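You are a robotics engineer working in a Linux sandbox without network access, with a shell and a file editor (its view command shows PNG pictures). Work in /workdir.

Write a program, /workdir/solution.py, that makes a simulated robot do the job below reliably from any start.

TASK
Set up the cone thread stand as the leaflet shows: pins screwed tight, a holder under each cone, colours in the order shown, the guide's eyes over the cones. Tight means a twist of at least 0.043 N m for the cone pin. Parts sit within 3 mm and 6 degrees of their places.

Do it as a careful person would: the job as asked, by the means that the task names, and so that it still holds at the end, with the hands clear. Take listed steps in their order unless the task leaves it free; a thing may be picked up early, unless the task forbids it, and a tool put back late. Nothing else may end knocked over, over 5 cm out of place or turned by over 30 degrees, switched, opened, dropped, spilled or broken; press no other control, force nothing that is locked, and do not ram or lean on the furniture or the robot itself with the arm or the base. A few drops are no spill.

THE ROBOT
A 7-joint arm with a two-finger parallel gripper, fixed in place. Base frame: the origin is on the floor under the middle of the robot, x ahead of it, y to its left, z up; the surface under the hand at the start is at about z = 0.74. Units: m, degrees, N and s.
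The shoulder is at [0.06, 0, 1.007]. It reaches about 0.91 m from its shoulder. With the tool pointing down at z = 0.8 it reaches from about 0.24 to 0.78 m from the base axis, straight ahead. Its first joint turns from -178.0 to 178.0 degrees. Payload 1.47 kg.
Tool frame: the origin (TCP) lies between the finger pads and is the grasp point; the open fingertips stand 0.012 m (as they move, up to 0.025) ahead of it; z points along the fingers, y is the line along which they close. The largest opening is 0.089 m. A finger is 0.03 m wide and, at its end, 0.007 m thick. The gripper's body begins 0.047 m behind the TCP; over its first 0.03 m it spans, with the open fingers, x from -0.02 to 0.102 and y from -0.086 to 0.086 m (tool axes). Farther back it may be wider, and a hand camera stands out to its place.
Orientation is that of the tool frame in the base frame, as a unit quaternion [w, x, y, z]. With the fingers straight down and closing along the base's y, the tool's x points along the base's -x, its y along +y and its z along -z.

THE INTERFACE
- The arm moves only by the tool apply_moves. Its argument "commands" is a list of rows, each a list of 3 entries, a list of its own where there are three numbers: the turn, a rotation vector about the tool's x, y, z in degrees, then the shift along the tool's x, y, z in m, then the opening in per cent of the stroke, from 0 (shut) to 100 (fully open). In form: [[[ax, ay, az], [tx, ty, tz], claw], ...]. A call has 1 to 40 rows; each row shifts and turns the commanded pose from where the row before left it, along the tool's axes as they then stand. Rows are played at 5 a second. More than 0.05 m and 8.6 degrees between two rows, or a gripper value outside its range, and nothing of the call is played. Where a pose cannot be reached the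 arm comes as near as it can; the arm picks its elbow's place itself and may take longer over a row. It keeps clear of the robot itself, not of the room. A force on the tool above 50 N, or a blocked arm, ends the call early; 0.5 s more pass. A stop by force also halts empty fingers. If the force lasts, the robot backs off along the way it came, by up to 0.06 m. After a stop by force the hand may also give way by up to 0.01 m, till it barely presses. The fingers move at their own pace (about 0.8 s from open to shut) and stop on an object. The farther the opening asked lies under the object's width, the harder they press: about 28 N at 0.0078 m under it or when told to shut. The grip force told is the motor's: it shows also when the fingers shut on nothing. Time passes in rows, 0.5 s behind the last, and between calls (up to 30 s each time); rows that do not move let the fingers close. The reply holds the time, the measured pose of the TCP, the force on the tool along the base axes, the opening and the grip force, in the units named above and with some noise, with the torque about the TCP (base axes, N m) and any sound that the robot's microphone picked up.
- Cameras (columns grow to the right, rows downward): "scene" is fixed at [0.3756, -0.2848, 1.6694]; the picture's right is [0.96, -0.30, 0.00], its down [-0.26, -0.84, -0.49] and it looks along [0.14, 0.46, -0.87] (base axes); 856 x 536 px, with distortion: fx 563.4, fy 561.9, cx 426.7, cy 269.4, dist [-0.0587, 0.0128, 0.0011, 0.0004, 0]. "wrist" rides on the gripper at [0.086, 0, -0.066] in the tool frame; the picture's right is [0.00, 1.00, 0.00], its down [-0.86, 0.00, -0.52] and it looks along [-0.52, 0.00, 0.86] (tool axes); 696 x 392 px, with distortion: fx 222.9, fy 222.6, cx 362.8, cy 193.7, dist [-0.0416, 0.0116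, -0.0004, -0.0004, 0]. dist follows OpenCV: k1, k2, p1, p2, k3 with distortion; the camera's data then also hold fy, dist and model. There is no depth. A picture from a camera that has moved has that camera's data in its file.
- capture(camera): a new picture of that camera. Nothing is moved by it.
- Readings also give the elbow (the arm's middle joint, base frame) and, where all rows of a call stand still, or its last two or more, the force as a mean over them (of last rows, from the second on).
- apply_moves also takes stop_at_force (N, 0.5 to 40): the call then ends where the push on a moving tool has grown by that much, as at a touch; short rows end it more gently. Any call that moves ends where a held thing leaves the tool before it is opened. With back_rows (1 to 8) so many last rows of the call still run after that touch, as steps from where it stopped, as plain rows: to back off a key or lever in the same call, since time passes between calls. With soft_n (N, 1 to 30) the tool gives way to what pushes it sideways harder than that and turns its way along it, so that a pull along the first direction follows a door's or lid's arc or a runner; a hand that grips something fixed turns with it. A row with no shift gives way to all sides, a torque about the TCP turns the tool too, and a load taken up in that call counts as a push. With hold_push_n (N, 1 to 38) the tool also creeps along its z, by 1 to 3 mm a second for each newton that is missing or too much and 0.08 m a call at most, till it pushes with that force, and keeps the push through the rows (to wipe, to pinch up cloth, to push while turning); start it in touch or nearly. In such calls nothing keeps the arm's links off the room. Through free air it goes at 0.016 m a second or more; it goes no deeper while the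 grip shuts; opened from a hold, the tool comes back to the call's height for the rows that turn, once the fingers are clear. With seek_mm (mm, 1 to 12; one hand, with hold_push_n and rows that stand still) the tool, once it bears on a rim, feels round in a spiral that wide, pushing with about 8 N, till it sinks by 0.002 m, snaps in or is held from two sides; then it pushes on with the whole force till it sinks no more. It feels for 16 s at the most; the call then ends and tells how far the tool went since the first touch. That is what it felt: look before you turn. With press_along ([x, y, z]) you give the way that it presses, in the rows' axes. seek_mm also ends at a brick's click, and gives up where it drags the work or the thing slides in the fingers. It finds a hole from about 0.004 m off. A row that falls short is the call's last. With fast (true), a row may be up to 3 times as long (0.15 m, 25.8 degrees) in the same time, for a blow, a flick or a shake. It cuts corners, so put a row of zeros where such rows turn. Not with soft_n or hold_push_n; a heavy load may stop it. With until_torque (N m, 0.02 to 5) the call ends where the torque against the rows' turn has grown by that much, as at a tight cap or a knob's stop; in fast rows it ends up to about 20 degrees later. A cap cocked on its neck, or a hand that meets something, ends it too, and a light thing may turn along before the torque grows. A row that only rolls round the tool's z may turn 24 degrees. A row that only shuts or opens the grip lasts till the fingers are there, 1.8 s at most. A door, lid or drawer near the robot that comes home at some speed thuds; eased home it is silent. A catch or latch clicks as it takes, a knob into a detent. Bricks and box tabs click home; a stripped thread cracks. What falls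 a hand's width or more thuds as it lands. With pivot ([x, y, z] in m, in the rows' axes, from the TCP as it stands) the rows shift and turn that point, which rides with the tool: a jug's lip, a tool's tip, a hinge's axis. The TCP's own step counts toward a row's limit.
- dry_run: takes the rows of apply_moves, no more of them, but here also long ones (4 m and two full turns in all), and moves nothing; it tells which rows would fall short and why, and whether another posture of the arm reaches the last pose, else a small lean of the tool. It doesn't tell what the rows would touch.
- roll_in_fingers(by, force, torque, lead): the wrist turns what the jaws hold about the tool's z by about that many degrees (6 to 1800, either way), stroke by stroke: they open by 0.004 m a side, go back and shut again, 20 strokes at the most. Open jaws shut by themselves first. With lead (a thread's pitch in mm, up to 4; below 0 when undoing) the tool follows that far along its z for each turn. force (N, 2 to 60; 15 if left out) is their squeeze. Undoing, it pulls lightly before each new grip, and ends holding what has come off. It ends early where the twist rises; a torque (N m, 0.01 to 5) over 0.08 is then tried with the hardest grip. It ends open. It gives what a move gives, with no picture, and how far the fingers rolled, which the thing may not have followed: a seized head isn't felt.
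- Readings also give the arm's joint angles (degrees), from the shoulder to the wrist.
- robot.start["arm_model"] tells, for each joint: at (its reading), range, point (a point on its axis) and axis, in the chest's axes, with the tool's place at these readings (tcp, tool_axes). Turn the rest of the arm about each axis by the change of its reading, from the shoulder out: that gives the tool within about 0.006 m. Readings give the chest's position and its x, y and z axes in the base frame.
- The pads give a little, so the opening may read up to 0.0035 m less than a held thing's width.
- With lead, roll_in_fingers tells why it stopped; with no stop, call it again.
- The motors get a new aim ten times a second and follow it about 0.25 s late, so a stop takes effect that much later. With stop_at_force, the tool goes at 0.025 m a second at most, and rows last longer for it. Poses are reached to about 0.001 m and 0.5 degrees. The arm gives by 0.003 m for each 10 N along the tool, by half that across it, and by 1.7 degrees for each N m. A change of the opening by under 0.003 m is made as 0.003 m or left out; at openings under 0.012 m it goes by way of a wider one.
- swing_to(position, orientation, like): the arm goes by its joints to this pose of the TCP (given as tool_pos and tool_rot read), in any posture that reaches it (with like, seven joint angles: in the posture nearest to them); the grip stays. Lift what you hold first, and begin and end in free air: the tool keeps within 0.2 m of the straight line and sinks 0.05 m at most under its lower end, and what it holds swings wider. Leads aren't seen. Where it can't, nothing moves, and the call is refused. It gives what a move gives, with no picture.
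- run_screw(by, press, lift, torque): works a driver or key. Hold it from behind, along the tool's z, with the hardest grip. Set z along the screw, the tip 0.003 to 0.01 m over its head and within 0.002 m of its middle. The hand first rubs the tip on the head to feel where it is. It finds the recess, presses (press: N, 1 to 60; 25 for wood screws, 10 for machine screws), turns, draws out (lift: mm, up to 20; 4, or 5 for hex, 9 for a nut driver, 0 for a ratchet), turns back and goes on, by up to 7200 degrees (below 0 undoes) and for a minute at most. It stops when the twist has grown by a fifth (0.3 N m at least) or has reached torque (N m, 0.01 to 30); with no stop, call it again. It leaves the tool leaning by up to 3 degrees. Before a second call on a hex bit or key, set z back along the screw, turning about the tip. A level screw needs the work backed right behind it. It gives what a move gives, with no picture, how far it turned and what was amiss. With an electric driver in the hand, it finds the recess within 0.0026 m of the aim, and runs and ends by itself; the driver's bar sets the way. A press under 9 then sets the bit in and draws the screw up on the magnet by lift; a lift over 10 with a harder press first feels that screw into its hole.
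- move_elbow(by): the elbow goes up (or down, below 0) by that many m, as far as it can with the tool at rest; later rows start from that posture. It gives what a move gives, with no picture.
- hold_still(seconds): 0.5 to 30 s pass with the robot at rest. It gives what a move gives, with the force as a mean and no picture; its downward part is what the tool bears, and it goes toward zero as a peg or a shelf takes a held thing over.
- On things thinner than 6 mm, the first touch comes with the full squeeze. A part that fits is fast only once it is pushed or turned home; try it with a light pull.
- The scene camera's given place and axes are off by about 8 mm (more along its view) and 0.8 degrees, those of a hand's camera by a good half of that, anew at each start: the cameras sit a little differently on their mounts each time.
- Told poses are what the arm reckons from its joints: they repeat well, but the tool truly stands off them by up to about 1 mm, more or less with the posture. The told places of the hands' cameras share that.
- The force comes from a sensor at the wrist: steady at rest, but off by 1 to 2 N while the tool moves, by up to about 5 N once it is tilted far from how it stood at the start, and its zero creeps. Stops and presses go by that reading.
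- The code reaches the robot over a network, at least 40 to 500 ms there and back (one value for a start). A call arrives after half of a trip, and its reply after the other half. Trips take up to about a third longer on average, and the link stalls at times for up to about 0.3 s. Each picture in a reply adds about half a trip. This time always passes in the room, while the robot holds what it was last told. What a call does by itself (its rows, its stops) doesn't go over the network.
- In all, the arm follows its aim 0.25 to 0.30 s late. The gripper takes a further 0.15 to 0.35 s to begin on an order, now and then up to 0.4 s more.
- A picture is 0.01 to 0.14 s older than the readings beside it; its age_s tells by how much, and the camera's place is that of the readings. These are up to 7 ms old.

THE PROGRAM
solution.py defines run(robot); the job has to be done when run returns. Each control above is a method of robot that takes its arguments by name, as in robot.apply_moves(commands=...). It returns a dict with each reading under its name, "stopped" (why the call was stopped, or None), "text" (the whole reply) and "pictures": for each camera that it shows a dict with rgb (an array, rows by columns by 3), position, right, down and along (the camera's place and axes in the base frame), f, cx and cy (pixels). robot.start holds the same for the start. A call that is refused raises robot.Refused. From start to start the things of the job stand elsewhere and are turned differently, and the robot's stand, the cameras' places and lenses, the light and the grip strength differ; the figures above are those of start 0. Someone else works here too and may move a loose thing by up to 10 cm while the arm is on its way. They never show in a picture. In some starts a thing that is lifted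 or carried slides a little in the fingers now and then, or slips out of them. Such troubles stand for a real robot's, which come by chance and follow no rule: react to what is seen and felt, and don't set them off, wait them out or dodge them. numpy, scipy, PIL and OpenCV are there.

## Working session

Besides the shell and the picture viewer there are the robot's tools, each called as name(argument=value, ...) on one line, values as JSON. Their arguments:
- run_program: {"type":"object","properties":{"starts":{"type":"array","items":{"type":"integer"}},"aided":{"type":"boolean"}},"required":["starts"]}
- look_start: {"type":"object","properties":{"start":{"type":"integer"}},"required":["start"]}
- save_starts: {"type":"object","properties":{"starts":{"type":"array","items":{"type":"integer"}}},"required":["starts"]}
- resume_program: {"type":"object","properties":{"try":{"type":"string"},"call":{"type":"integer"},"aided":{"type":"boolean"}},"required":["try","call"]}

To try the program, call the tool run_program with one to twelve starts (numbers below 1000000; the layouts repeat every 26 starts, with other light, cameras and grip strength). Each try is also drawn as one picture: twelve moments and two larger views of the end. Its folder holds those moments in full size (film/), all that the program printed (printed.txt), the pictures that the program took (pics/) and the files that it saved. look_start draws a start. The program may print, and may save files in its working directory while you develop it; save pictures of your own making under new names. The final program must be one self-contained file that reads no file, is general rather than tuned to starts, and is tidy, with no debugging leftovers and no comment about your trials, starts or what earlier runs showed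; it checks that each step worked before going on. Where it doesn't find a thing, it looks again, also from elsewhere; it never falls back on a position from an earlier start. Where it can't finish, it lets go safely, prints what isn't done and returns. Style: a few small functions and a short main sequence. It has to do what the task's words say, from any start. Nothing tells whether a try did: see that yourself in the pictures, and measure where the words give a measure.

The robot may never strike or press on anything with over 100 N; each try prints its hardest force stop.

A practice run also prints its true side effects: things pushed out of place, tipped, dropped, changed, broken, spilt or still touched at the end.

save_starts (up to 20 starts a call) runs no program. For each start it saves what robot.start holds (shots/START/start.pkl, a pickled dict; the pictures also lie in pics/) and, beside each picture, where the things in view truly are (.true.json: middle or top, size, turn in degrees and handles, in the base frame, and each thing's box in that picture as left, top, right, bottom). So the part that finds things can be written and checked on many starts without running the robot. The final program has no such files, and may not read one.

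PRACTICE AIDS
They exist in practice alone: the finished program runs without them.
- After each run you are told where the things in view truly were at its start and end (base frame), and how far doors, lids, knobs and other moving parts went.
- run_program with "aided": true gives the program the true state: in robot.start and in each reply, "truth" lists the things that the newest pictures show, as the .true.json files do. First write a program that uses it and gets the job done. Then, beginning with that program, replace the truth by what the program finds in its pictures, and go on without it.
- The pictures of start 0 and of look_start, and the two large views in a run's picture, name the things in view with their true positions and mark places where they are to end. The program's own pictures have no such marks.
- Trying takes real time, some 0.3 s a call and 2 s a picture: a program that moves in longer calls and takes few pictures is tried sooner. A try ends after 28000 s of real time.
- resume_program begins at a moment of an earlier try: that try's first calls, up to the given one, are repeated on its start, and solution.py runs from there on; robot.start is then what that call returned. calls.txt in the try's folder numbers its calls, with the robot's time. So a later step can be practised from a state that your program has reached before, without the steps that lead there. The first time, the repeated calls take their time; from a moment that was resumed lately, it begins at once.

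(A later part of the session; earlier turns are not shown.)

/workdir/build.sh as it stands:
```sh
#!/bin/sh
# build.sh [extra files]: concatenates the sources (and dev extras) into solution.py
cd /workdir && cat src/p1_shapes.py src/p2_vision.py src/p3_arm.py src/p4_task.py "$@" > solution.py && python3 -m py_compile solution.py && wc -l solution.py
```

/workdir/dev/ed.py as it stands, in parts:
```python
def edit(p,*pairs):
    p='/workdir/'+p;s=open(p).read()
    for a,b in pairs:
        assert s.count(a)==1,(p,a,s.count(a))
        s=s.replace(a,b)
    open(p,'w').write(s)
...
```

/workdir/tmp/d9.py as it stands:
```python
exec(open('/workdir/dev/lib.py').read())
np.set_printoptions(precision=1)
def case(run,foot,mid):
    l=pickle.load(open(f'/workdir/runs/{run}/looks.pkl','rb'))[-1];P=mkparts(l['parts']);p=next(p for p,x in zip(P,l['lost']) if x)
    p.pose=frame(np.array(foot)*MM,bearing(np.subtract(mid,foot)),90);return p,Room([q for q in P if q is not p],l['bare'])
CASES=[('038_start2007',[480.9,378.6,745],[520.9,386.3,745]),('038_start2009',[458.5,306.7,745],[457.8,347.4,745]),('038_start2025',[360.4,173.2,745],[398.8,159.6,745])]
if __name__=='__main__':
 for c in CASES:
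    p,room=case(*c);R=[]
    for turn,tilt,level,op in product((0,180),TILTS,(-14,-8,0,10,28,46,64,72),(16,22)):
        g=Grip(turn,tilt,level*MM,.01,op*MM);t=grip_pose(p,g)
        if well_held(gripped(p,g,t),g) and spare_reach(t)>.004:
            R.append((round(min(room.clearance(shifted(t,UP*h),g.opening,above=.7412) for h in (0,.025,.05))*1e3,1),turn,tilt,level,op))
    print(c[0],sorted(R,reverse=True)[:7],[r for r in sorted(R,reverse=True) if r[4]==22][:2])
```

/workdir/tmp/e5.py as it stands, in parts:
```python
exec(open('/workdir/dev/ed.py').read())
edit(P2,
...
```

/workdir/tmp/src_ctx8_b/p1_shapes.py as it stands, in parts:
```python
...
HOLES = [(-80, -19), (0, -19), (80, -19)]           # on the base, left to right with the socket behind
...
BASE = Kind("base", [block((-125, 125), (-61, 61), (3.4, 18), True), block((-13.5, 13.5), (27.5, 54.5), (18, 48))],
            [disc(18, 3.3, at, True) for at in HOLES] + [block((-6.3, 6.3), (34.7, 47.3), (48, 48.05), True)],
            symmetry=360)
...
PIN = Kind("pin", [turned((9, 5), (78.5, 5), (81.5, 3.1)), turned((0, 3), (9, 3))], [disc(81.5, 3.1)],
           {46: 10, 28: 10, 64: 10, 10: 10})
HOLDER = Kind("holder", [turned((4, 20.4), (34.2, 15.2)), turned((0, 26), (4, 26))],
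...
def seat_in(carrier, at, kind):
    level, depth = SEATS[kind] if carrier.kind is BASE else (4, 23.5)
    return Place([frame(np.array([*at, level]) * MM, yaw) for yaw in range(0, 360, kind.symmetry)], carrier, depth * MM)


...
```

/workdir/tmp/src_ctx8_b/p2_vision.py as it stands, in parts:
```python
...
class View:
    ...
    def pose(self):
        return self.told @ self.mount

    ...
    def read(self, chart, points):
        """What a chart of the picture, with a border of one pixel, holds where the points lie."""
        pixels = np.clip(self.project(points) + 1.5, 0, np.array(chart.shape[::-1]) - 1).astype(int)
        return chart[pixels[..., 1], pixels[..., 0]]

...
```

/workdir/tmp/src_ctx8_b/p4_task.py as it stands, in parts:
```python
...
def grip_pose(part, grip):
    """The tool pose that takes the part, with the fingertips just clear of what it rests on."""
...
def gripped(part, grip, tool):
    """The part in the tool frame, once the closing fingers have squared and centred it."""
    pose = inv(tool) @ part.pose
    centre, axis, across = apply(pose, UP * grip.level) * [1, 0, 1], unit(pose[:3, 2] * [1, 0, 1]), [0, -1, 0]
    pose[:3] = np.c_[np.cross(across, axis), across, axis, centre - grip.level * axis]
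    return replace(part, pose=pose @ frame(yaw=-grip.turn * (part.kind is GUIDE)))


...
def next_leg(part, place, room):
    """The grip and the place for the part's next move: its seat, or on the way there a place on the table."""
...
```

```bash
cd /workdir && cat src/p3_arm.py
```

```text
# ---------------------------------------------------------------- reach and clearance

SHOULDER = np.array([0.06, 0.0, 1.007])
UPPER_ARM, FOREARM, WRIST_OFFSET, HAND_LENGTH = 0.2977, 0.3512, 0.076, 0.247
FOREARM_KINK = np.radians(12.75)
STROKE = 0.089
PAD = 0.010                                         # from the fingertips to the middle of the grip
PIN_WIDTH, PITCH = 0.010, 0.001                     # the pins' width and the pitch of their thread
CLUTTER = 0.08                                      # how high other things may stand round the parts
CRUISE = TABLE + 0.13                               # the empty hand stays above the standing cones
ALOFT = TABLE + 0.29                                # above the leaflet


def azimuth(position):
    return bearing(position - SHOULDER)


def posture(tool):
    """For the arm with its elbow up: spare reach, elbow, wrist, the last joint's turn and the wrist's bend."""
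    axis = tool[:3, 2]
    neck = tool[:3, 3] - HAND_LENGTH * axis
    forearm = outward = neck - SHOULDER
    for _ in range(4):
        side = unit(forearm - (forearm @ axis) * axis)
        sense = np.sign(side @ outward)
        wrist = neck - WRIST_OFFSET * sense * side
        span, line = norm(wrist - SHOULDER), unit(wrist - SHOULDER)
        above = unit(UP - line[2] * line)
        bend = np.arccos(min(1.0, (FOREARM ** 2 + span ** 2 - UPPER_ARM ** 2) / (2 * FOREARM * span)))
        forearm = np.cos(bend + FOREARM_KINK) * line - np.sin(bend + FOREARM_KINK) * above
    elbow = wrist - FOREARM * (np.cos(bend) * line - np.sin(bend) * above)
    return (UPPER_ARM + FOREARM - span, elbow, wrist, bearing(sense * side @ tool[:3, :2]),
            sense * np.degrees(np.arccos(np.clip(forearm @ axis, -1, 1))))


def spare_reach(tool):
    spare, _, wrist, turn, _ = posture(tool)
    return min(spare, norm((wrist - SHOULDER)[:2]) - 0.15) if abs(turn) < 155 else -1.0


def within_reach(tool):
    """The pose, drawn towards the robot as far as is needed."""
    inward = unit((SHOULDER - tool[:3, 3]) * [1, 1, 0])
    for _ in range(8):
        tool = shifted(tool, inward * max(0.0, 0.015 - posture(tool)[0]))
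    return tool


def link_gap(points, a, b):
    share = np.clip((points - a) @ (b - a) / norm(b - a) ** 2, 0, 1)
    return norm(points - a - share[:, None] * (b - a), axis=1).min()


def corners(tool, solids):
    return apply(tool, np.vstack([solid.corners for solid in solids]))


def lowest_point(tool, opening, load=None):
    lowest = corners(tool, hand_solids(round(opening / MM)))[:, 2].min()
    return min(lowest, apply(tool, load.cloud)[:, 2].min()) if load else lowest


def arc(start, goal, step):
    """Poses a step apart from start to goal: round the shoulder, little tilted and within the last joint's range."""
    def polar(tool):
        around = azimuth(tool[:3, 3])
        return np.array([around, norm(tool[:2, 3] - SHOULDER[:2]), tool[2, 3],
                         wrap(heading_of(tool) - around), tilt_of(tool), roll_of(tool)])

    keys, poses = np.array([polar(start)] * 2 + [polar(goal)] * 2), [start]
    if abs(keys[1, 3] - keys[2, 3]) > 20:
        keys[1:3, 4:] = keys[1:3, 4:].clip([-15, 0], [30, 0])
    for a, b in zip(keys, keys[1:]):
        change = b - a
        length = norm([np.radians(change[0]) * max(a[1], b[1]), change[1], change[2]])
        count = int(max(length / step, norm([change[0] + change[3], *change[4:]]) / 7.5) + 0.95)
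        for around, radius, z, turn, *lean in np.linspace(a, b, count + 1)[1:]:
            poses.append(hand([*(SHOULDER[:2] + radius * frame(yaw=around)[:2, 0]), z], around + turn, *lean))
    return poses


class Room:
    """What the arm keeps off: the parts, and whatever may stand beyond the table that is known to be bare."""

    def __init__(self, parts, bare, mishaps=()):
        self.parts, self.bounds, self.mishaps, self.strains = parts, ConvexHull(bare).equations, mishaps, {}
        self.cloud = np.vstack([np.zeros((1, 3))] + [part.cloud for part in parts])
        self.floor = KDTree(self.cloud[:, :2])

    def beyond(self, points):
        return (points[:, :2] @ self.bounds[:, :2].T + self.bounds[:, 2]).max(1)

    def headroom(self, points):
        return (points[:, 2] - support(points, self.parts) - (2 * self.beyond(points) - 0.06).clip(0, CLUTTER)).min()

    def clearance(self, tool, opening, load=None, above=0.0):
        """The least gap from hand, arm and load (a part posed in the tool frame) to what stands higher than above."""
        elbow, wrist = posture(tool)[1:3]
        neck, solids = tool[:3, 3] - HAND_LENGTH * tool[:3, 2], hand_solids(round(opening / MM))
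        gaps = [self.headroom(corners(tool, solids[:2] + solids[-2:])), self.headroom(wrist[None]) - 0.055]
        cloud = self.cloud[(self.cloud[:, 2] > above) & (norm(self.cloud - tool[:3, 3], axis=1) < 0.45)]
        if len(cloud):
            gaps += [link_gap(cloud, neck, wrist) - 0.06, link_gap(cloud, wrist, elbow) - 0.075]
        bodies = [(tool, solid) for solid in solids]
        if load:
            gaps.append(self.headroom(apply(tool, load.cloud)))
            bodies += [(tool @ load.pose, solid) for solid in load.kind.solids]
        return min(gaps + [solid.gap(apply(inv(pose), cloud)) for pose, solid in bodies])

    def strain(self, tool, rise, opening):
        """How awkward it is to come straight down to the pose from rise above it; infinite where it can't be done."""
        key = *np.round(tool[:3].ravel(), 3), rise, opening
        if key not in self.strains:
            spare, gap = min(spare_reach(tool), spare_reach(shifted(tool, UP * rise))), 0.04
            points = corners(tool, hand_solids(round(opening / MM)))
            free = spare > 0.004 and (points[:, 2] - support(points, self.parts)).min() > 0.001
            for height in (0, 0.025, 0.05, 0.08, 0.12):
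                pose = shifted(tool, UP * height)
                if free and gap > 0.003:
                    pose = pose if height < rise else within_reach(pose)
                    gap = min(gap, self.clearance(pose, opening, above=points[:, 2].min()))
            turn, bend = posture(tool)[3:]          # a nearly straight wrist may flip over
            cost = 0.012 / spare + 0.02 / gap + (turn / 150) ** 2 + np.clip(8 - bend / 3, 0, 6)
            cost += 3 * sum(close(tool, pose, 0.1, 10) for pose in self.mishaps)
            self.strains[key] = cost if free and gap > 0.003 else np.inf
        return self.strains[key]

    def route(self, start, goal, opening, load=None):
        """A way from start to goal: over the parts for the empty hand, low and round them with a load."""
        floor, gap, step = (TABLE + 0.03, 0.02, 0.025) if load else (CRUISE, 0.03, 0.04)
        if load and any(part.lost for part in self.parts):
            floor = ALOFT - 0.07

        def lifted(pose):
            rise = floor - lowest_point(pose, opening, load)
            pose = shifted(pose, UP * (rise if load else max(rise, 0.0)))
            while pose[2, 3] < TABLE + 0.4 and self.clearance(within_reach(pose), opening, load) < gap:
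                pose = shifted(pose, UP * 0.015)
            return pose

        def risk(way):
            places = np.array([pose[:3, 3] for pose in way])
            length = norm(np.diff(places[:, :2], axis=0), axis=1).sum()
            return (places[:, 2] + 2 * (self.beyond(places) + 0.04).clip(0)).mean() + 0.1 * length

        straight = arc(start, goal, step)
        places = np.array([pose[:3, 3] for pose in straight])
        shares = norm((places - places[0])[:, :2], axis=1) / (norm((places[-1] - places[0])[:2]) + 1e-9)
        asides = np.sin(np.pi * shares)[:, None] * np.cross(UP, places[-1] - places[0])
        way = min(([lifted(shifted(pose, bulge * aside)) for pose, aside in zip(straight, asides)]
                   for bulge in ((0, -0.15, 0.15, -0.3, 0.3) if load else (0,))), key=risk)
        heights = maximum_filter1d([pose[2, 3] for pose in way], 3)
        return [within_reach(shifted(pose, UP * (height - pose[2, 3]))) for pose, height in zip(way, heights)] + [goal]


# ---------------------------------------------------------------- the arm

class Arm:
    """The robot, moved by absolute poses."""

    def __init__(self, robot):
        self.robot, self.state, self.claw = robot, robot.start, 100.0

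    @property
    def tool(self):
        pose = frame(self.state["tool_pos"])
        pose[:3, :3] = Rotation.from_quat(np.roll(self.state["tool_rot"], -1)).as_matrix()
        return pose

    @property
    def opening(self):
        return self.state["grip_width"]

    def still(self, count=1):
        return [[[0, 0, 0], [0, 0, 0], self.claw]] * count

    def play(self, rows, **options):
        """Plays the rows; returns why they were stopped, if so."""
        for first in range(0, len(rows), 40):
            self.state = self.robot.apply_moves(commands=rows[first:first + 40], **options)
            if self.state["stopped"]:
                return self.state["stopped"]
        return None

    def rows(self, poses, step=0.045, turn_step=8.4):
        rows, aim = [], self.tool
        for pose in poses:
            turn = Rotation.from_matrix(aim[:3, :3].T @ pose[:3, :3]).as_rotvec()
            shift = pose[:3, 3] - aim[:3, 3]
            count = int(max(norm(shift) / step, np.degrees(norm(turn)) / turn_step)) + 1
            for _ in range(count):
                change = np.r_[shift @ aim[:3, :3], turn] / count
                rows.append([np.degrees(change[3:]).tolist(), change[:3].tolist(), self.claw])
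                aim = aim @ nudge(change)
        return rows

    def follow(self, poses, step=0.045, **options):
        """Goes through the poses and comes to rest; returns why it was stopped, if so."""
        return self.play(self.rows(poses, step) + self.still(2), **options)

    def can_follow(self, poses):
        sample = poses[::-1][::len(poses) // 41 + 1][::-1]
        return not self.robot.dry_run(commands=self.rows(sample, 1, 180)).get("would fall short")

    def press(self, count, **options):
        """Pushes gently down for so many rows."""
        self.play(self.still(count), hold_push_n=8, press_along=(-UP @ self.tool[:3, :3]).tolist(), **options)

    def wind(self, angle, tilt):
        """Turns clockwise about the plumb line through the pads, following the pins' thread."""
        count = int(np.ceil(abs(angle) / (8 if tilt else 20)))
        down, pads = -UP @ hand((0, 0, 0), 0, tilt)[:3, :3], UP * (finger_reach(PIN_WIDTH) - PAD)
        turn = np.round(down * angle / count, 6)
        shift = pads - Rotation.from_rotvec(turn, degrees=True).apply(pads) + turn / 360 * PITCH
        self.play([[turn.tolist(), shift.tolist(), self.claw]] * count + self.still(2))

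    def twist(self, about):
        """The torque against a clockwise turn about the plumb line through a point."""
        return self.state["moment"][2] - np.cross(about - self.tool[:3, 3], self.state["ft_force"])[2]

    def grip(self, opening):
        self.claw = 100 * opening / STROKE
        self.play(self.still())

    @property
    def flipped(self):
        return abs(self.state["joint angles"][4]) > 90 and abs(tilt_of(self.tool)) < 20

    def raise_elbow(self):
        if norm(self.state["elbow"] - posture(self.tool)[1]) > 0.04:
            self.state = self.robot.move_elbow(by=0.1)

    def swing(self, tool):
        """Goes to the pose by the joints, into the posture with the elbow up."""
        around = azimuth(tool[:3, 3])
        like = [around, 10, 0, 100, 0, 75, -wrap(heading_of(tool) - around)]
        turn = np.roll(Rotation.from_matrix(tool[:3, :3]).as_quat(), 1)
        try:
            self.state = self.robot.swing_to(position=tool[:3, 3].tolist(), orientation=turn.tolist(), like=like)
        except self.robot.Refused:
            raise Trouble("the arm can't swing to its place") from None
        self.play(self.still(2))
```

```bash
cd /workdir && cat src/p2_vision.py
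```

```text
# ---------------------------------------------------------------- pictures

COLOURS = ["cream", "purple", "orange"]             # the leaflet's order
TONES = {           # ranges of lightness (the table's is 1), of red over blue, and of both over green
    "teal": [(0.22, 0.72), (-0.5, -0.08), (-0.14, 0.02)],
    "brown": [(0.25, 0.72), (0.1, 0.7), (0.02, 0.16)],
    "grey": [(0.55, 1.2), (-0.35, -0.03), (-0.04, 0.07)],
    "slate": [(0.1, 0.62), (-0.45, 0.08), (-0.05, 0.08)],
    "dark": [(0, 0.55), (-2, 2), (-2, 2)],
    "cream": [(0.45, 1.15), (0.11, 0.5), (-0.1, 0.025)],
    "purple": [(0.1, 0.7), (-0.8, -0.05), (0.25, 0.9)],
    "orange": [(0.15, 0.8), (0.85, 1.9), (0.0, 0.35)],
}


def tone_maps(rgb):
    red, green, blue = np.moveaxis(cv2.GaussianBlur(rgb, None, 0.6), 2, 0)
    light = (red + green + blue) / 3
    traits = light, (red - blue) / (light + 0.05), ((red + blue) / 2 - green) / (light + 0.05)
    maps = {tone: np.all([(low <= trait) & (trait <= high) for trait, (low, high) in zip(traits, ranges)], axis=0)
            for tone, ranges in TONES.items()}
    maps["thread"] = np.any([maps[colour] for colour in COLOURS], axis=0)
    maps["edge"] = cv2.morphologyEx(light, cv2.MORPH_GRADIENT, np.ones((5, 5))) > 0.1
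    table = cv2.medianBlur(np.uint8(np.where(light > 0.7, light, 1).clip(0, 1.5) * 160), 61) / 160
    on_base = cv2.morphologyEx(np.uint8(maps["teal"]), cv2.MORPH_CLOSE, np.ones((25, 25))) > 0
    maps["odd"] = ((abs(light - table) > 0.12) | on_base) & ~maps["teal"] & ~maps["brown"]
    maps["shine"] = cv2.morphologyEx(light, cv2.MORPH_TOPHAT, np.ones((9, 9))) > 0.15
    maps["shine"] |= on_base & ~maps["teal"] & (light > 0.3)
    return {**maps, **{"not " + tone: ~found for tone, found in maps.items()}}


class View:
    """A picture of the hand camera; mount corrects the camera's told place."""

    def __init__(self, picture, tool, opening, mount):
        self.tool, self.opening, self.mount = tool, opening, mount
        self.told = frame(picture["position"])
        self.told[:3, :3] = Rotation.from_matrix(np.c_[picture["right"], picture["down"], picture["along"]]).as_matrix()
        self.focal, self.centre = np.array([picture["f"], picture["fy"]]), np.array([picture["cx"], picture["cy"]])
        self.dist = picture["dist"]
        rgb = picture["rgb"].astype(np.float32)
        light = rgb.min(2)
        self.rgb = rgb / np.median(rgb[light > 0.7 * np.percentile(light, 97)], axis=0)
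        self.tones = {tone: np.pad(found, 1) for tone, found in tone_maps(self.rgb).items()}

    @property
    def pose(self):
        return self.told @ self.mount

    @property
    def eye(self):
        return self.pose[:3, 3]

    def project(self, points):
        local = apply(inv(self.pose), points)
        x, y = np.moveaxis(local[..., :2] / np.maximum(local[..., 2:], 1e-3), -1, 0)
        k1, k2, p1, p2, k3 = self.dist
        r = np.minimum(x * x + y * y, 9)
        return np.stack([x * k + 2 * p1 * x * y + p2 * (r + 2 * x * x),
                         y * k + 2 * p2 * x * y + p1 * (r + 2 * y * y)], -1) * self.focal + self.centre

    def sample(self, pixels, image=None):
        image = self.rgb if image is None else image
        return cv2.remap(image, pixels.astype(np.float32), None, cv2.INTER_CUBIC, borderMode=cv2.BORDER_REPLICATE)

    def read(self, chart, points):
        """What a chart of the picture, with a border of one pixel, holds where the points lie."""
        pixels = np.clip(self.project(points) + 1.5, 0, np.array(chart.shape[::-1]) - 1).astype(int)
        return chart[pixels[..., 1], pixels[..., 0]]

    def shares(self, tone, points, places, yaw):
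        """For each place, the share of the points (mm from it, turned by yaw) that show the tone."""
        return self.read(self.tones[tone], places[:, None] + apply(frame(yaw=yaw), points) * MM).mean(1)

    def evidence(self, tone, parts):
        """A chart that is 1 where the tone shows, -1 where it doesn't, and 0 where one of the parts is."""
        chart = np.pad(np.where(self.tones[tone][1:-1, 1:-1], 1, -1), 1).astype(np.float32)
        for part in parts:
            for solid in part.kind.solids + part.kind.marks:
                hull = cv2.convexHull(np.int32(self.project(apply(part.pose, solid.corners)) + 1.5))
                cv2.polylines(chart, [hull], True, 0, 5)
                if solid not in SLAB.solids + RACK.solids:
                    cv2.fillConvexPoly(chart, hull, 0)
        return cv2.GaussianBlur(chart, None, 0.8)

    def points_on(self, pixels, heights):
        """The points at these heights that the pixels show."""
        rays = cv2.undistortPoints((pixels - self.centre) / self.focal, np.eye(3), np.array(self.dist, float))[:, 0]
        rays = np.c_[rays, np.ones(len(rays))] @ self.pose[:3, :3].T
        return self.eye + rays * ((heights - self.eye[2]) / np.minimum(rays[:, 2], -0.1))[:, None]

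    def sees(self, points, parts=(), margin=1.5 * MM):
        """Whether each point is in the picture, and hidden neither by the hand nor by the parts."""
        pixels = self.project(points)
        seen = ((pixels > 3) & (pixels < np.array(self.rgb.shape[1::-1]) - 4)).all(1)
        screens = [(self.tool, hand_solids(round(self.opening / MM))[:-2])]
        for pose, solids in screens + [(part.pose, part.kind.solids) for part in parts]:
            eye, local = apply(inv(pose), self.eye), apply(inv(pose), points)
            for solid in solids:
                seen[seen] = ~solid.hides(eye, local[seen], margin)
        return seen


# ---------------------------------------------------------------- fitting outlines

def outline(view, part, others):
    """The part's visible outline: points and directions on the part, normals in the picture, and which are dark."""
    kind, eye, found = part.kind, apply(inv(part.pose), view.eye), []
    for solid in kind.solids + kind.marks:
        points, along, outward = solid.outline(eye, 2.5 * norm(eye - solid.corners.mean(0)) / view.focal[0])
        free = np.ones(len(points), bool)
        for other in kind.solids:
            if other is not solid:
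                free &= ~other.hides(eye, points, -0.2 * MM)
        found.append(np.c_[points, along, outward, np.full(len(points), solid.dark)][free])
    found = np.vstack(found)
    found = found[view.sees(apply(part.pose, found[:, :3]), others)]
    pixels, ahead, beside = (view.project(apply(part.pose, found[:, :3] + 0.1 * MM * way))
                             for way in (0, found[:, 3:6], found[:, 6:9]))
    normals = unit((ahead - pixels)[:, ::-1] * [1, -1])
    normals *= np.sign(((beside - pixels) * normals).sum(1))[:, None]
    return found[:, :3], pixels, normals, found[:, 9] > 0


def match_edges(view, part, others, reach):
    """For each visible outline point, the clearest edge within reach pixels across it, and its contrast."""
    points, pixels, normals, dark = outline(view, part, others)
    if not len(points):
        return points, pixels, normals, np.zeros(0), dark
    steps = np.arange(-reach - 1, reach + 1.1, 0.5)
    profile = view.sample(pixels[:, None] + steps[:, None] * normals[:, None])
    rise = (profile[:, 2:] - profile[:, :-2]) / np.sqrt(0.1 + profile.mean((1, 2), keepdims=True))
    slope = np.where(dark[:, None], rise.mean(2), norm(rise, axis=2) / np.sqrt(3))
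    before, at, after = slope[:, :-2], slope[:, 1:-1], slope[:, 2:]
    peaks = np.where((at >= before) & (at > after), at, 0)
    best = np.arange(len(points)), (peaks / (1 + (steps[2:-2] / reach) ** 2)).argmax(1)
    offset = steps[2:-2][best[1]] + np.clip(0.25 * (before - after) / (before - 2 * at + after - 1e-9), -0.3, 0.3)[best]
    return points, pixels + offset[:, None] * normals, normals, peaks[best], dark


def misfit(view, pose, edges):
    points, pixels, normals = edges[:3]
    return ((view.project(apply(pose, points)) - pixels) * normals).sum(1)


def agreement(view, part, others=()):
    """The share of the part's visible outline that lies on an edge running its way."""
    _, pixels, normals, contrast, dark = edges = match_edges(view, part, others, 3)
    if not len(pixels):
        return 0.0
    ways = np.stack([normals, -normals, normals[:, ::-1] * [1, -1], normals[:, ::-1] * [-1, 1]], 1)
    tones = view.sample(pixels[:, None] + 0.7 * ways)
    across, along = norm(tones[:, ::2] - tones[:, 1::2], axis=2).T
    on_edge = (abs(misfit(view, part.pose, edges)) < 1.2) & (contrast > 0.03) & (along < 0.45 * across)
    shares = [on_edge[group].sum() / (group.sum() + 2) for group in (dark, ~dark) if group.sum() > 3]
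    return np.prod(shares) ** (1 / len(shares)) if shares else 0.0


def adjust(place, spread, views, parts, others=(), reaches=(8, 5, 3, 2, 2)):
    """Finds the numbers, expected within spread of zero, for which place(numbers) lays the parts on their edges."""
    numbers, spread = np.zeros(len(spread)), np.array(spread)
    for reach in reaches:
        place(numbers * spread)
        matches = [(view, part, match_edges(view, part, [p for p in (*parts, *others) if p is not part], reach))
                   for view in views for part in parts]
        trust = np.minimum(np.concatenate([edges[3] for *_, edges in matches]) / 0.08, 1) ** 2

        def misfits(trial):
            place(trial * spread)
            return np.concatenate([misfit(view, part.pose, edges) for view, part, edges in matches])

        now = misfits(numbers)
        slopes = np.transpose([(misfits(numbers + 0.01 * way) - now) / 0.01 for way in np.eye(len(spread))])
        step = np.zeros(len(spread))
        for tolerance in np.geomspace(reach, reach / 5, 6):
            weighted = slopes.T * trust / (1 + ((now + slopes @ step) / tolerance) ** 2)
            step = -np.linalg.solve(weighted @ slopes + np.eye(len(spread)), weighted @ now + numbers)
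        numbers += step
    place(numbers * spread)
    return numbers * spread


def refine(views, part, spread, others=(), axes=None, **options):
    """The part, moved onto its edges by shifts and turns about axes of the size of spread (mm and degrees)."""
    part, start = replace(part), part.pose
    axes = frame(part.position) if axes is None else axes

    def place(change):
        part.pose = axes @ nudge(change) @ inv(axes) @ start

    adjust(place, np.r_[np.multiply(spread[:3], MM), np.radians(spread[3:])], views, [part], others, **options)
    return part


# ---------------------------------------------------------------- finding parts

def border(x, y, z):
    return [(u * x, v * y, z) for u in (-1, -0.5, 0, 0.5, 1) for v in (-1, 0, 1) if max(abs(u), abs(v)) == 1]


CLEAR = 0.38                                        # the agreement above which a part counts as seen
WIRES = [(x, y, 3) for x in (-80, 0, 80) for y in (-60, -35)] + [(x, 0, 3) for x in (-75, -45, 45, 75)]
LOOKS = {           # steps of place (mm) and yaw; then tones, the points that should show them, and what share must
    "base": (6, 6, [("teal", [(0, 0, 18), (30, 0, 18), (-30, 0, 18)], 0.6), ("teal", border(115, 51, 18), 0.7),
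                    ("not teal", border(140, 77, 10), 0.7)]),
    "rack": (5, 6, [("brown", border(45, 16, 25), 0.5), ("brown", border(86, 16, 25), 0.6),
                    ("not brown", border(112, 45, 12), 0.7), ("not dark", border(112, 45, 12), 0.5)]),
    "holder": (2.5, 360, [("dark", [(0, 0, 34)], 1), ("grey", ring(10.5, 34), 0.8), ("dark", ring(2, 34, 4), 0.5)]),
    "cone": (3, 360, [("thread", ring(23, 14, 6), 0.3), ("not thread", ring(7, 99), 0.7), ("edge", ring(12, 99), 0.7),
                      ("dark", ring(6, 99), 0), ("thread", ring(23, 14), 0.3), ("not thread", ring(45, 10), 0.4)]),
    "guide": (3, 3, [("slate", ring(8, 26, 6), 0.8), ("not dark", ring(36, 10), 0.6), ("edge", WIRES, 0.7),
                     ("not edge", [(x, y, 0) for x in (-40, 40) for y in (-30, -60, 25)], 0.5)]),
}


def guesses(view, kind):
    """Poses on the table, likeliest first, at which the picture has the kind's tones."""
    step, turn, probes = LOOKS[kind.name]
    side = np.arange(-0.5, 0.5, step * MM)
    places = np.stack(np.meshgrid(side + view.eye[0], side + view.eye[1], TABLE), -1).reshape(-1, 3)
    places = places[view.shares(*probes[0][:2], places, 0) >= probes[0][2]]
    found = []
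    for yaw in range(0, 360, turn):
        left, score = places, np.zeros(len(places))
        for tone, points, needed in probes[1:]:
            share = view.shares(tone, points, left, yaw)
            left, score = left[share >= needed], (score + share)[share >= needed]
        found += [(-s, *place, yaw) for s, place in zip(score, left)]
    found = np.array(sorted(found)).reshape(-1, 5)
    poses = []
    while len(found) and len(poses) < 8:
        near = (norm(found[:, 1:3] - found[0, 1:3], axis=1) < 0.02) & (abs(wrap(found[:, 4] - found[0, 4])) < 30)
        best = found[near & (found[:, 0] == found[0, 0])]
        poses.append(frame(best[:, 1:4].mean(0), found[0, 4] + wrap(best[:, 4] - found[0, 4]).mean()))
        found = found[~near]
    return poses


def sighted(view, part, others=(), slack=5, **options):
    """The part as it stands in the picture within about slack mm of where it was thought to be, and how clearly."""
    part = refine([view], part, (slack, slack, 0, 0, 0, 0.8 * slack * part.kind.square), others, **options)
    part.seen = view.sees(part.cloud, others).mean()
    part.score = agreement(view, part, others)
    return part


def locate(kind, views, others=()):
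    """The parts of this kind that stand on the table, the clearest first."""
    found = [sighted(view, Part(kind, pose), slack=8) for view in views for pose in guesses(view, kind)]
    found = sorted((part for part in found if part.score > CLEAR), key=lambda part: -part.score * part.seen)
    backed = []
    for part in distinct(found, 0.008, 8)[:10]:
        again = [sighted(view, part, others) for view in views]
        backing = [(other.score - CLEAR) * other.seen for other in again]
        best = again[np.argmax(backing)]
        best.score = max(backing) + sum(backing)
        if kind is CONE:
            best.colour = max(COLOURS, key=lambda tone: sum(
                view.shares(tone, ring(23, 14) + ring(20, 50), best.position[None], 0) for view in views))
        backed += [best] * int(best.score > 0.05)
    return distinct(sorted(backed, key=lambda part: -part.score), 0.04, 180)


def distinct(parts, apart, turn):
    """The parts without those that lie within apart (m) and turn (degrees) of an earlier one."""
    kept = []
    for part in parts:
        near = [other for other in kept if norm(part.middle - other.middle) <= apart]
        if not any(close(part.pose, other.pose, 1, turn) or not part.kind.square for other in near):
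            kept.append(part)
    return kept


def spine(*heights):
    return [(0, 0, z) for z in heights]


def flanks(*rings):
    return [(0, side * radius, z) for z, radius in rings for side in (-1, 1)]


def taper(foot, top, count, out=0):
    """Points on both flanks from one (height, radius) to another, moved out by so many mm."""
    return flanks(*np.linspace(foot, top, count) + [0, out])


SURE, FAINT = 0.45, 0.28                            # the scores above which a lost part is, or may be, found
LEAST = {PIN: 0.7, MAST: 1.1, HOLDER: 0.2, CONE: 0.6, GUIDE: 0.6}       # tone scores worth a closer look
EYES = [(x + dx, y - 60, 2) for x in (-80, 0, 80) for dx, y, _ in ring(5, 0, 3)]
BODIES = {          # tones, the points that show them while the part's x faces the camera, and their weight
    PIN: [("shine", spine(*range(12, 80, 6)), 1), ("not shine", taper((20, 8), (70, 8), 3) + spine(4, 86), 0.5),
          ("edge", spine(0, 3), 0.2), ("not edge", spine(-8, 90), 0.2)],
    MAST: [("odd", spine(*range(5, 180, 14)), 0.6), ("edge", taper((5, 7), (175, 7), 8), 0.6),
           ("not edge", taper((15, 17), (165, 17), 4), 0.4), ("not odd", spine(-7, -14, 187, 194), 0.3)],
    HOLDER: [("grey", ring(22, 2, 6) + ring(12, 31, 6), 0.8), ("dark", spine(0, 34), 0.3),
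             ("edge", flanks((2, 26)) + taper((15, 18.5), (33, 15.4), 3), 0.5),
             ("not grey", taper((2, 32), (34, 21), 3) + ring(22, -8, 4) + ring(12, 42, 4), 0.6)],
    CONE: [("{}", taper((14, 28), (82, 21), 4, -5) + spine(14, 48), 1.1),
           ("not {}", taper((14, 28), (82, 21), 4, 4) + ring(24, -2, 4) + ring(16, 100, 4), 0.8)],
    GUIDE: [("slate", ring(9, 6, 6) + ring(9, 21, 6), 0.5), ("not slate", ring(28, 13, 6), 0.3),
            ("edge", WIRES + EYES, 0.6),
            ("not edge", [(x, y, 2) for x in (-100, -40, 40, 100) for y in (-30, -60, 25)], 0.5)],
}


def toned_points(views, charts, doubt, random, count):
    """Points over the table, drawn the more often the more of the views' charts have their tone there."""
    points = []
    for view, chart in zip(views, charts):
        pixels = np.argwhere(chart.T >= chart.max() - abs(chart.max()) / 2) - 1.0
        points.append(view.points_on(random.choice(pixels, count), TABLE + 0.15 * random.random(count) ** 2))
    points = np.vstack(points)
    odds = np.exp(4 * np.mean([view.read(chart, points) for view, chart in zip(views, charts)], 0) - 8 * doubt(points))
    return random.choice(points, count, p=odds / odds.sum())


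def tumbles(part, views, others, doubt):
    """The part at rest in the poses, likeliest first, in which it has its tones in all the pictures."""
    kind, random, count = part.kind, np.random.default_rng(0), 20000
    charts = [[view.evidence(tone.format(part.colour), others) for tone, *_ in BODIES[kind]] for view in views]
    middle = UP * kind.height / 2
    probes = [np.array(points) * MM - middle for _, points, _ in BODIES[kind]]
    rim = random.choice(kind.cloud, 60) - middle

    def settled(places, turns):
        points = places[:, None] + rim @ turns.inv().as_matrix()
        return places + UP * (support(points, others) - points[..., 2]).max(1)[:, None]

    def merits(places, turns):
        total, axes = -doubt(places) - 2 * (places[:, 2] - support(places, others)), turns.inv().as_matrix()
        total += 0.5 * (kind is MAST) * axes[:, 2, 2] ** 4     # it shows less of its tones where it stands
        for view, shown in zip(views, charts):
            if kind is not GUIDE:
                axes[:, 1] = unit(np.cross(axes[:, 2], view.eye - places))
                axes[:, 0] = np.cross(axes[:, 1], axes[:, 2])
            for chart, points, (*_, weight) in zip(shown, probes, BODIES[kind]):
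                total += weight / len(views) * view.read(chart, places[:, None] + points @ axes).mean(1)
        return total

    places = toned_points(views, [shown[0] for shown in charts], doubt, random, count)
    turns = Rotation.from_euler("ZYZ", random.normal(0, [9, 0.1, 9], (count, 3))
                                + random.integers(0, 3, (count, 1)) * [0, np.pi / 2, 0])
    places = settled(places - turns.apply(random.choice(probes[0], count)), turns)
    scores = merits(places, turns)
    for kept, spread in ((2000, 8), (1000, 6), (500, 5), (300, 4), (200, 3), (200, 2), (200, 1)):
        best = np.argsort(-scores)[:kept]
        places, turns, scores = places[best], turns[best], scores[best]
        for _ in range(8):
            jolts = random.normal(0, spread * MM, (2, kept, 3))
            turned_to = Rotation.from_rotvec(jolts[1] / abs(probes[0]).max()) * turns
            moved_to = settled(places + jolts[0], turned_to)
            gains = (merits(moved_to, turned_to) - scores).clip(0)
            places[gains > 0], turns[gains > 0], scores = moved_to[gains > 0], turned_to[gains > 0], scores + gains
    changes = np.c_[places - turns.apply(middle), turns.as_rotvec()]
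    return [replace(part, pose=nudge(changes[index]), score=scores[index]) for index in np.argsort(-scores)]


def attitudes(rough):
    """The poses from which to fit a part whose tones give its place well, but less so how it is turned."""
    kind, turns = rough.kind, [(0, 0), (0, 180)] + [(yaw, 100) for yaw in range(0, 360, 45)]
    if kind in (PIN, MAST):
        return [rough.pose @ frame(yaw=turn) for turn in (0, 30, 60) if kind is MAST]
    if kind is GUIDE:
        turns = product(bearing(rough.pose[:3, 0]) + np.arange(0, 360, 90), [0], (0, -90, 180))
    return [rough.pose] + [frame(rough.middle, *turn) @ frame(-UP * kind.height / 2) for turn in turns]


def mistaken(fit, others):
    """Whether the fit lies inside a cone or inside another part of its kind."""
    return any(other.kind.solids[0].gap(apply(inv(other.pose), fit.middle[None])) < 0
               for other in others if other.kind in (CONE, fit.kind))


def locate_fallen(part, views, others, doubt):
    """The lost part in its likeliest pose, however it lies or stands, with a score that doubt(places) lowers."""
    kind, roughs = part.kind, [rough for rough in tumbles(part, views, others, doubt) if rough.score > LEAST[part.kind]]
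    roughs = distinct(roughs, 0.02, 20 if kind is GUIDE else 180)[:3]
    found = [replace(rough, score=0.4 * rough.score) for rough in roughs if kind is PIN]    # its outline is faint
    below = frame([*part.position[:2], support(part.position[None], others)[0]], bearing(part.pose[:3, 0]))
    for pose in [below] + [seat.goals[0] for seat in part.seats] + sum(map(attitudes, roughs), []):
        fit = replace(part, pose=pose)
        fit = refine(views, fit, (6, 6, 6, 8, 8, 8), others, frame(fit.middle))
        shares = np.array([view.sees(fit.cloud, others).mean() for view in views])
        fit.score = shares @ [agreement(view, fit, others) for view in views] / max(shares.sum(), 1.5)
        fit.score -= 0.2 * doubt(fit.middle[None])[0] + 20 * max(0.0, TABLE - 0.003 - fit.cloud[:, 2].min())
        found.append(fit)
    found = [replace(fit, score=fit.score - mistaken(fit, others)) for fit in found]
    best = squared(max(found, key=lambda fit: fit.score), part.position)
    gap = (best.cloud[:, 2] - support(best.cloud, others)).min()
    return best if best.plumb or abs(gap) > 0.005 else replace(best, pose=shifted(best.pose, -UP * gap))


def squared(part, foot):
    """The part, plumb or flat where it nearly is, with its y level; the mast stands on its end nearest to foot."""
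    kind, axis = part.kind, part.pose[:3, 2]
    if kind is MAST and axis @ (part.middle - foot + 0.1 * UP) < 0:
        axis = -axis
    lean = np.degrees(np.arccos(np.clip(axis[2], -1, 1)))
    if lean < 5:
        turn = frame(yaw=bearing(part.pose[:3, 0]))
    elif kind is GUIDE:
        return part
    else:
        turn = frame((0, 0, 0), bearing(axis), 90 if kind is PIN and abs(lean - 90) < 8 else lean)
    return replace(part, pose=frame(part.middle) @ turn @ frame(-UP * kind.height / 2))


def calibrate(views, base, others, reaches):
    """The correction of the camera's told place with which the base lies on its edges in all pictures."""
    start, mount = base.pose, views[-1].mount

    def place(change):
        base.pose = start @ nudge([*change[6:8], 0, 0, 0, change[8]])
        for view in views:
            view.mount = mount @ nudge(change)

    adjust(place, [6 * MM] * 3 + [0.015] * 3 + [15 * MM, 15 * MM, 0.03], views, [base], others, reaches)
    return views[-1].mount
```

```bash
cd /workdir && export OMP_NUM_THREADS=1 && cat > tmp/d10.py <<'E'
exec(open('/workdir/tmp/d9.py').read().rsplit("if __na"+"me",1)[0])
import time
for holds in ({46: 10, 28: 10, 64: 10, 10: 10},{46: 10, 28: 10, 64: 10, 10: 10,-6:10},{46: 10, 28: 10, 64: 10, 10: 10,-8:10}):
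  PIN.holds=holds
  for c in CASES:
    p,room=case(*c);base=next(q for q in room.parts if q.kind is BASE);t=time.time()
    try:
        g,pl=next_leg(p,seat_in(base,HOLES[2],PIN),room);print(c[0],g,bool(pl.carrier),(gripped(p,g,grip_pose(p,g)).pose[:3,3]*1e3))
    except Trouble as e:print(c[0],e)
    print('   cpu',round(time.time()-t))
E
./build.sh && python3 tmp/d10.py
```

```text
1539 solution.py
038_start2007 there is no way to take the pin
   cpu 1
038_start2009 there is no way to take the pin
   cpu 1
038_start2025 there is no way to take the pin
   cpu 2
038_start2007 there is no way to take the pin
   cpu 1
038_start2009 there is no way to take the pin
   cpu 1
038_start2025 there is no way to take the pin
   cpu 2
038_start2007 there is no way to take the pin
   cpu 1
038_start2009 there is no way to take the pin
   cpu 1
038_start2025 Grip(turn=0, tilt=15, level=-0.008, width=0.01, opening=0.022, skew=0, cost=np.float64(20.78470139275887)) False [-11.3   0.   22.5]
   cpu 28
```

```bash
cd /workdir && export OMP_NUM_THREADS=1 && python3 - <<'E'
exec(open('/workdir/dev/ed.py').read())
edit('/workdir/src/p1_shapes.py',("{46: 10, 28: 10, 64: 10, 10: 10})","{46: 10, 28: 10, 64: 10, 10: 10, -8: 10})"))
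E
./build.sh && awk 'length>120' solution.py | wc -l && timeout 560 python3 dev/sim2.py pin:90:12; cat sm.sh; cat lg.sh
```

```text
1539 solution.py
0
pin:90:12 0 L22.1 r0.49 rel15   PL28:5/12>table0 P-30L46:8/6 gap 21 reach 156 bend 31 cpu 39
pin:90:12 1 L12.1 r0.53 rel122   P-15L28:10/5 gap 22 reach 70 bend 26 cpu 4
pin:90:12 2 L21.0 r0.60 rel-175   P-30L28:17/7 gap 21 reach -1000 bend 9 cpu 3
pin:90:12 3 L21.0 r0.63 rel116   P45L28:14/6 gap 22 reach 131 bend 22 cpu 3
pin:90:12 4 L18.2 r0.73 rel102   P-15L46:13/7 gap 20 reach 5 bend 67 cpu 2
pin:90:12 5 L17.2 r0.57 rel169   P45L46:15/6 gap 22 reach 54 bend -34 cpu 3
pin:90:12 6 L11.1 r0.45 rel40   FAIL there is no way to tak gap 1000 reach 1000 bend 99 cpu 1
pin:90:12 7 L24.1 r0.42 rel-113   P30L46n:20/8 gap 22 reach 141 bend 22 cpu 3
pin:90:12 8 L18.0 r0.50 rel99   PL64:4/5>table-0 P-30L46:8/6 gap 21 reach 178 bend 22 cpu 57
pin:90:12 9 L10.2 r0.52 rel146  on  P-30L46:11/9 gap 24 reach 122 bend 21 cpu 3
pin:90:12 10 L20.2 r0.57 rel-28  on  PL28:5/11>table-0 P-30L46:9/6 gap 21 reach 15 bend 46 cpu 15
pin:90:12 11 L3.0 r0.67 rel-63  on  P-15L28:13/9 gap 20 reach 12 bend 28 cpu 3
#!/bin/sh
# sm.sh run : only the notable lines of a log
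/workdir/lg.sh $1 0 9999 260 | awk '/ fit /{printf "\n%s %s %s%s:",$1,$2,$4,$5} /!!|untangle|put_aside| search /{printf "\n    %s\n",substr($0,1,170)} /-> \[.grip/{printf " %s",$4 $5 $6 $7 $8 $9} /-> -?[0-9.]+$/{printf " L%s",$4} /seek_mm/{printf "s"} /soft_n/{printf "p"} /-> (True|False)/{printf " %s%s",$4,$5}' | sed "s/\['grip//g; s/',//g"; echo
#!/bin/sh
# lg.sh run fromcall tocall : compact log
sed -E 's/\{"joints allow[^}]*\}//; s/stopped in row ([0-9]+): the force on the tool changed.*/FORCE@\1/; s/stopped in row ([0-9]+): the torque grew.*/TORQUE@\1/; s/ +/ /g; s/stop_at_force/saf/; s/until_torque/ut/; s/ up0//; s/\. apply/./' /workdir/runs/$1/log.txt | awk -v a=$2 -v b=$3 '{n=substr($2,2)+0; if($2 !~ /^#/) n=l; l=n; if(n>=a&&n<=b) print}' | cut -c1-${4:-190}Traceback (most recent call last):
  File "<stdin>", line 2, in <module>
  File "<string>", line 2, in edit
FileNotFoundError: [Errno 2] No such file or directory: '/workdir//workdir/src/p1_shapes.py'
```

```bash
cd /workdir && export OMP_NUM_THREADS=1 && cat dev/ed.py && python3 - <<'E'
exec(open('/workdir/dev/ed.py').read())
edit('src/p1_shapes.py',("{46: 10, 28: 10, 64: 10, 10: 10})","{46: 10, 28: 10, 64: 10, 10: 10, -8: 10})"))
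E
./build.sh && grep -n "64: 10" solution.py; cat dev/hook.py; cat dev/e_drop.py; cat tmp/drops.py
```

```text
def edit(p,*pairs):
    p='/workdir/'+p;s=open(p).read()
    for a,b in pairs:
        assert s.count(a)==1,(p,a,s.count(a))
        s=s.replace(a,b)
    open(p,'w').write(s)
P1,P2,P3,P4='src/p1_shapes.py','src/p2_vision.py','src/p3_arm.py','src/p4_task.py'
1539 solution.py
187:           {46: 10, 28: 10, 64: 10, 10: 10, -8: 10})


# DEV HOOKS
import pickle as _pk, time as _tm, traceback as _tb
np.set_printoptions(precision=1,suppress=True,linewidth=250)
_L=open('log.txt','w');_looks=[];_S={'d':0,'b':None,'n':0,'ags':[]}
def _log(*a):
    b=_S['b'];print(f"{b.arm.state['t'] if b else 0:6.1f} #{_S['n']}"+' '*_S['d'],*a,file=_L);_L.flush()
def _ps(p): return f"{p[:3,3]*1e3} h{heading_of(p):.1f} t{tilt_of(p):.1f}"+(f' r{roll_of(p):.0f}' if abs(p[2,1])>.05 else '')
def _pt(p): return f"{p.colour}{p.kind.name}{p.position*1e3} y{bearing(p.pose[:3,0]):.1f} up{np.degrees(np.arccos(np.clip(p.pose[2,2],-1,1))):.0f}"+(' LOST' if p.lost else '')
def _f(a):
    if isinstance(a,Part):return _pt(a)
    if isinstance(a,Place):return 'nowhere' if not a.poses else f"place{a.goals[0][:3,3]*1e3}{'' if a.carrier else ' table up%.0f y%.0f'%(np.degrees(np.arccos(np.clip(a.poses[0][2,2],-1,1))),bearing(np.cross(a.poses[0][:3,1],UP)))}"
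    if isinstance(a,Grip):return f"grip(turn{a.turn:.0f} t{a.tilt} L{a.level*1e3:.0f} o{a.opening*1e3:.0f} s{a.skew} c{a.cost:.1f})"
    if isinstance(a,np.ndarray):return _ps(a) if a.shape==(4,4) else str(a*1e3) if a.shape==(3,) else '.'
    return a.name if isinstance(a,Kind) else f'{a:.3f}' if isinstance(a,float) else str(a) if isinstance(a,(int,str,tuple,bool,np.bool_,np.integer)) else '.'
def _pl(P): return [(p.kind.name,p.pose.copy(),p.colour,p.carrier and p.carrier.kind.name) for p in P]
class _R:
    def __init__(s,r): s.r=r;s.start=r.start;s.Refused=r.Refused
    def __getattr__(s,n):
        def call(**k):
            try:a=getattr(s.r,n)(**k)
            except s.Refused as e:
                _log('!! REFUSED',n,str(e)[:200]);raise
            _S['n']+=1
            if n=='dry_run' and a.get('would fall short'):_log('!! DRY',a['text'][:230])
            if n=='capture':
                b=_S['b'];_looks.append(dict(n=_S['n'],tool=b.arm.tool,opening=b.arm.opening,mount=b.mount,truth=a.get('truth'),load=b.load and (b.load.kind.name,b.load.pose.copy()),parts=_pl(b.parts),lost=[p.lost for p in b.parts],bare=b.bare.copy(),camera=k['camera']))
                _pk.dump(_looks,open('looks.pkl','wb'))
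            elif 'tool_pos' in a:
                p=frame(a['tool_pos']);p[:3,:3]=Rotation.from_quat(np.roll(a['tool_rot'],-1)).as_matrix()
                o={q:v for q,v in k.items() if q in('stop_at_force','seek_mm','until_torque','by','soft_n')}
                ex={q:v for q,v in a.items() if q not in s.start and q not in('pictures','truth','text') and 'mean' not in q and 'joints allow' not in q}
                _log('  .',n[:5],len(k.get('commands',[])),o or '',_ps(p),'F',np.array(a['ft_force']),f"M{a['moment'][2]:.3f} w{a['grip_width']*1e3:.1f} g{a['finger_force']:.0f} J"+','.join('%.0f'%j for j in a['joint angles'])+f" e{norm(a['elbow']-posture(p)[1])*1e3:.0f}",a['stopped'] or '',ex or '')
            return a
        return call
def _wrap(owner,name):
    f=owner[name] if isinstance(owner,dict) else getattr(owner,name)
    def g(*a,**k):
        if name=='search':_S.setdefault('tr',[]).append((_S['n'],'search '+a[1].kind.name))
        _log(name,*[_f(x) for x in a if not isinstance(x,(Bench,View,Room))]);_S['d']+=1;t=_tm.process_time()
        try:
            b=_S['b'];l0=b.load and b.load.pose.copy();P0=[(p.pose.copy(),p.lost) for p in b.parts]
            r=f(*a,**k)
            if name in('check_load',):
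                w=b.arm.tool@b.load.pose;w0=b.arm.tool@l0
                _log('-> load moved',(w[:3,3]-w0[:3,3])*1e3,f'lean {np.degrees(np.arccos(min(1,w[2,2]))):.1f} y{b.load.position[1]*1e3:.1f}',_S['ags'][-10:],[(t['centre'],t['foot_top_z'],t['tilt']) for t in _looks[-1]['truth'] or [] if norm(np.array(t['centre'][:2])-apply(w,UP*b.load.kind.height/2)[:2])<.04 and b.load.kind.name in t['name'].split()[-1] and abs(t['centre'][2]-apply(w,UP*b.load.kind.height/2)[2])<.03],'est mid',apply(w,UP*b.load.kind.height/2)*1e3)
            elif name=='stroke':_log('->',(r*100).round())
            elif name=='lower':_log(f'-> {r*1e3:.1f}')
            elif name=='survey':_log('-> mount',b.mount[:3,3]*1e3,'; '.join(_pt(p) for p in b.parts))
            elif name=='review':_log('->',[_pt(p)+f' by {norm(p.position-q[:3,3])*1e3:.0f}' for p,(q,l) in zip(b.parts,P0) if not p.carrier and (l!=p.lost or norm(p.position-q[:3,3])>.003)],f'cpu{_tm.process_time()-t:.1f}')
            elif name=='sits':_log('->',r,_S['ag'],_pt(_S['ref']))
            elif name=='confirm':_log('->',_pt(a[1]),_S.get('ag'))
            elif name in('scan','locate_fallen'):_log('->',_pt(r),f'score {r.score:.2f} mid',r.middle*1e3,[(t['centre'],t['tilt']) for t in _looks[-1]['truth'] or [] if r.kind.name in t['name'].split()[-1] and norm(t['centre']-r.middle)<.1],f'cpu{_tm.process_time()-t:.1f}')
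            elif name=='search':_log('->',_pt(a[1]),a[1].carrier)
            elif r is not None:_log('->',_f(r) if not isinstance(r,(list,tuple)) else [_f(x) for x in r][:4],f'cpu{_tm.process_time()-t:.1f}')
            return r
        except Trouble as e:
            if not getattr(e,'shown',0):_log('!! TROUBLE',e,_S.get('ag'));e.shown=1;_S.setdefault('tr',[]).append((_S['n'],str(e)))
            raise
        finally:_S['d']-=1
    owner.__setitem__(name,g) if isinstance(owner,dict) else setattr(owner,name,g)
for _c in (Bench,Fitter):
  for _n in list(vars(_c)):
    if _n[0]!='_' and callable(getattr(_c,_n)) and _n not in('others','room','look','update','travel','go','advance','lift','effort','pinch','circle'):_wrap(_c,_n)
for _n in('next_leg','best_stroke'):_wrap(globals(),_n)
_ag=agreement
def agreement(*a):
    r=_ag(*a);_S['ag']=round(float(r),2);_S['ref']=a[1];_S['ags']=_S['ags'][-20:]+[_S['ag']];return r
_init=Bench.__init__
def _i(s,r): _init(s,r);_S['b']=s
Bench.__init__=_i
_run=run
def run(robot):
    t=_tm.process_time()
    try:_run(_R(robot))
    except Exception as e:
        _log(_tb.format_exc() if not isinstance(e,Trouble) else 'END '+repr(e));print('EXC',repr(e)[:100]);robot.hold_still(seconds=2);_S['b'].look()
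    print('cpu',round(_tm.process_time()-t),'troubles',_S.get('tr',[]))

# DEV: drops every part once
_rng=np.random.default_rng(SEED if 'SEED' in globals() else 1);_dropped=set();_trav=Bench.travel
_KINDS=DROPS if 'DROPS' in globals() else ('pin','holder','cone','mast','guide')
def _travel(s,tool,opening=STROKE):
    if s.held and id(s.held) not in _dropped and s.held.kind.name in _KINDS:
        _dropped.add(id(s.held));arm=s.arm;kind=s.held.kind
        way=s.room().route(arm.tool,tool,arm.opening,s.load);k=int(_rng.uniform(.15,.85)*len(way))
        if kind in(HOLDER,CONE) and _rng.random()<(LIE if 'LIE' in globals() else .6):
            spot=next(free_spots(s.held,s.room()));way=None
            for h in _rng.permutation(12)*30:
                t=hand(spot+UP*(.06 if kind is HOLDER else .075),h,62 if kind is HOLDER else 50)
                if s.room().strain(t,.05,.08)<8:way=s.room().route(arm.tool,t,arm.opening,s.load);break
            if way:
                s.go(way);_log('DROP tilted');arm.grip(.085);arm.follow([shifted(arm.tool,UP*.06)]);arm.grip(0);s.go([])
        if way:
            s.go(way[:k]);_log('DROP at',k,'of',len(way),'height',round((apply(arm.tool,s.load.cloud)[:,2].min()-TABLE)*1e3))
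            arm.claw=100*(s.grip.width+.012)/STROKE;arm.follow(way[k:k+1]);arm.follow([shifted(arm.tool,UP*.03)]);arm.grip(0);s.go([])
    _trav(s,tool,opening)
Bench.travel=_travel
DROPS=('pin',);STEPS=STEPS[:3]
import os as _os
SEED=int.from_bytes(_os.urandom(3),'big')
```

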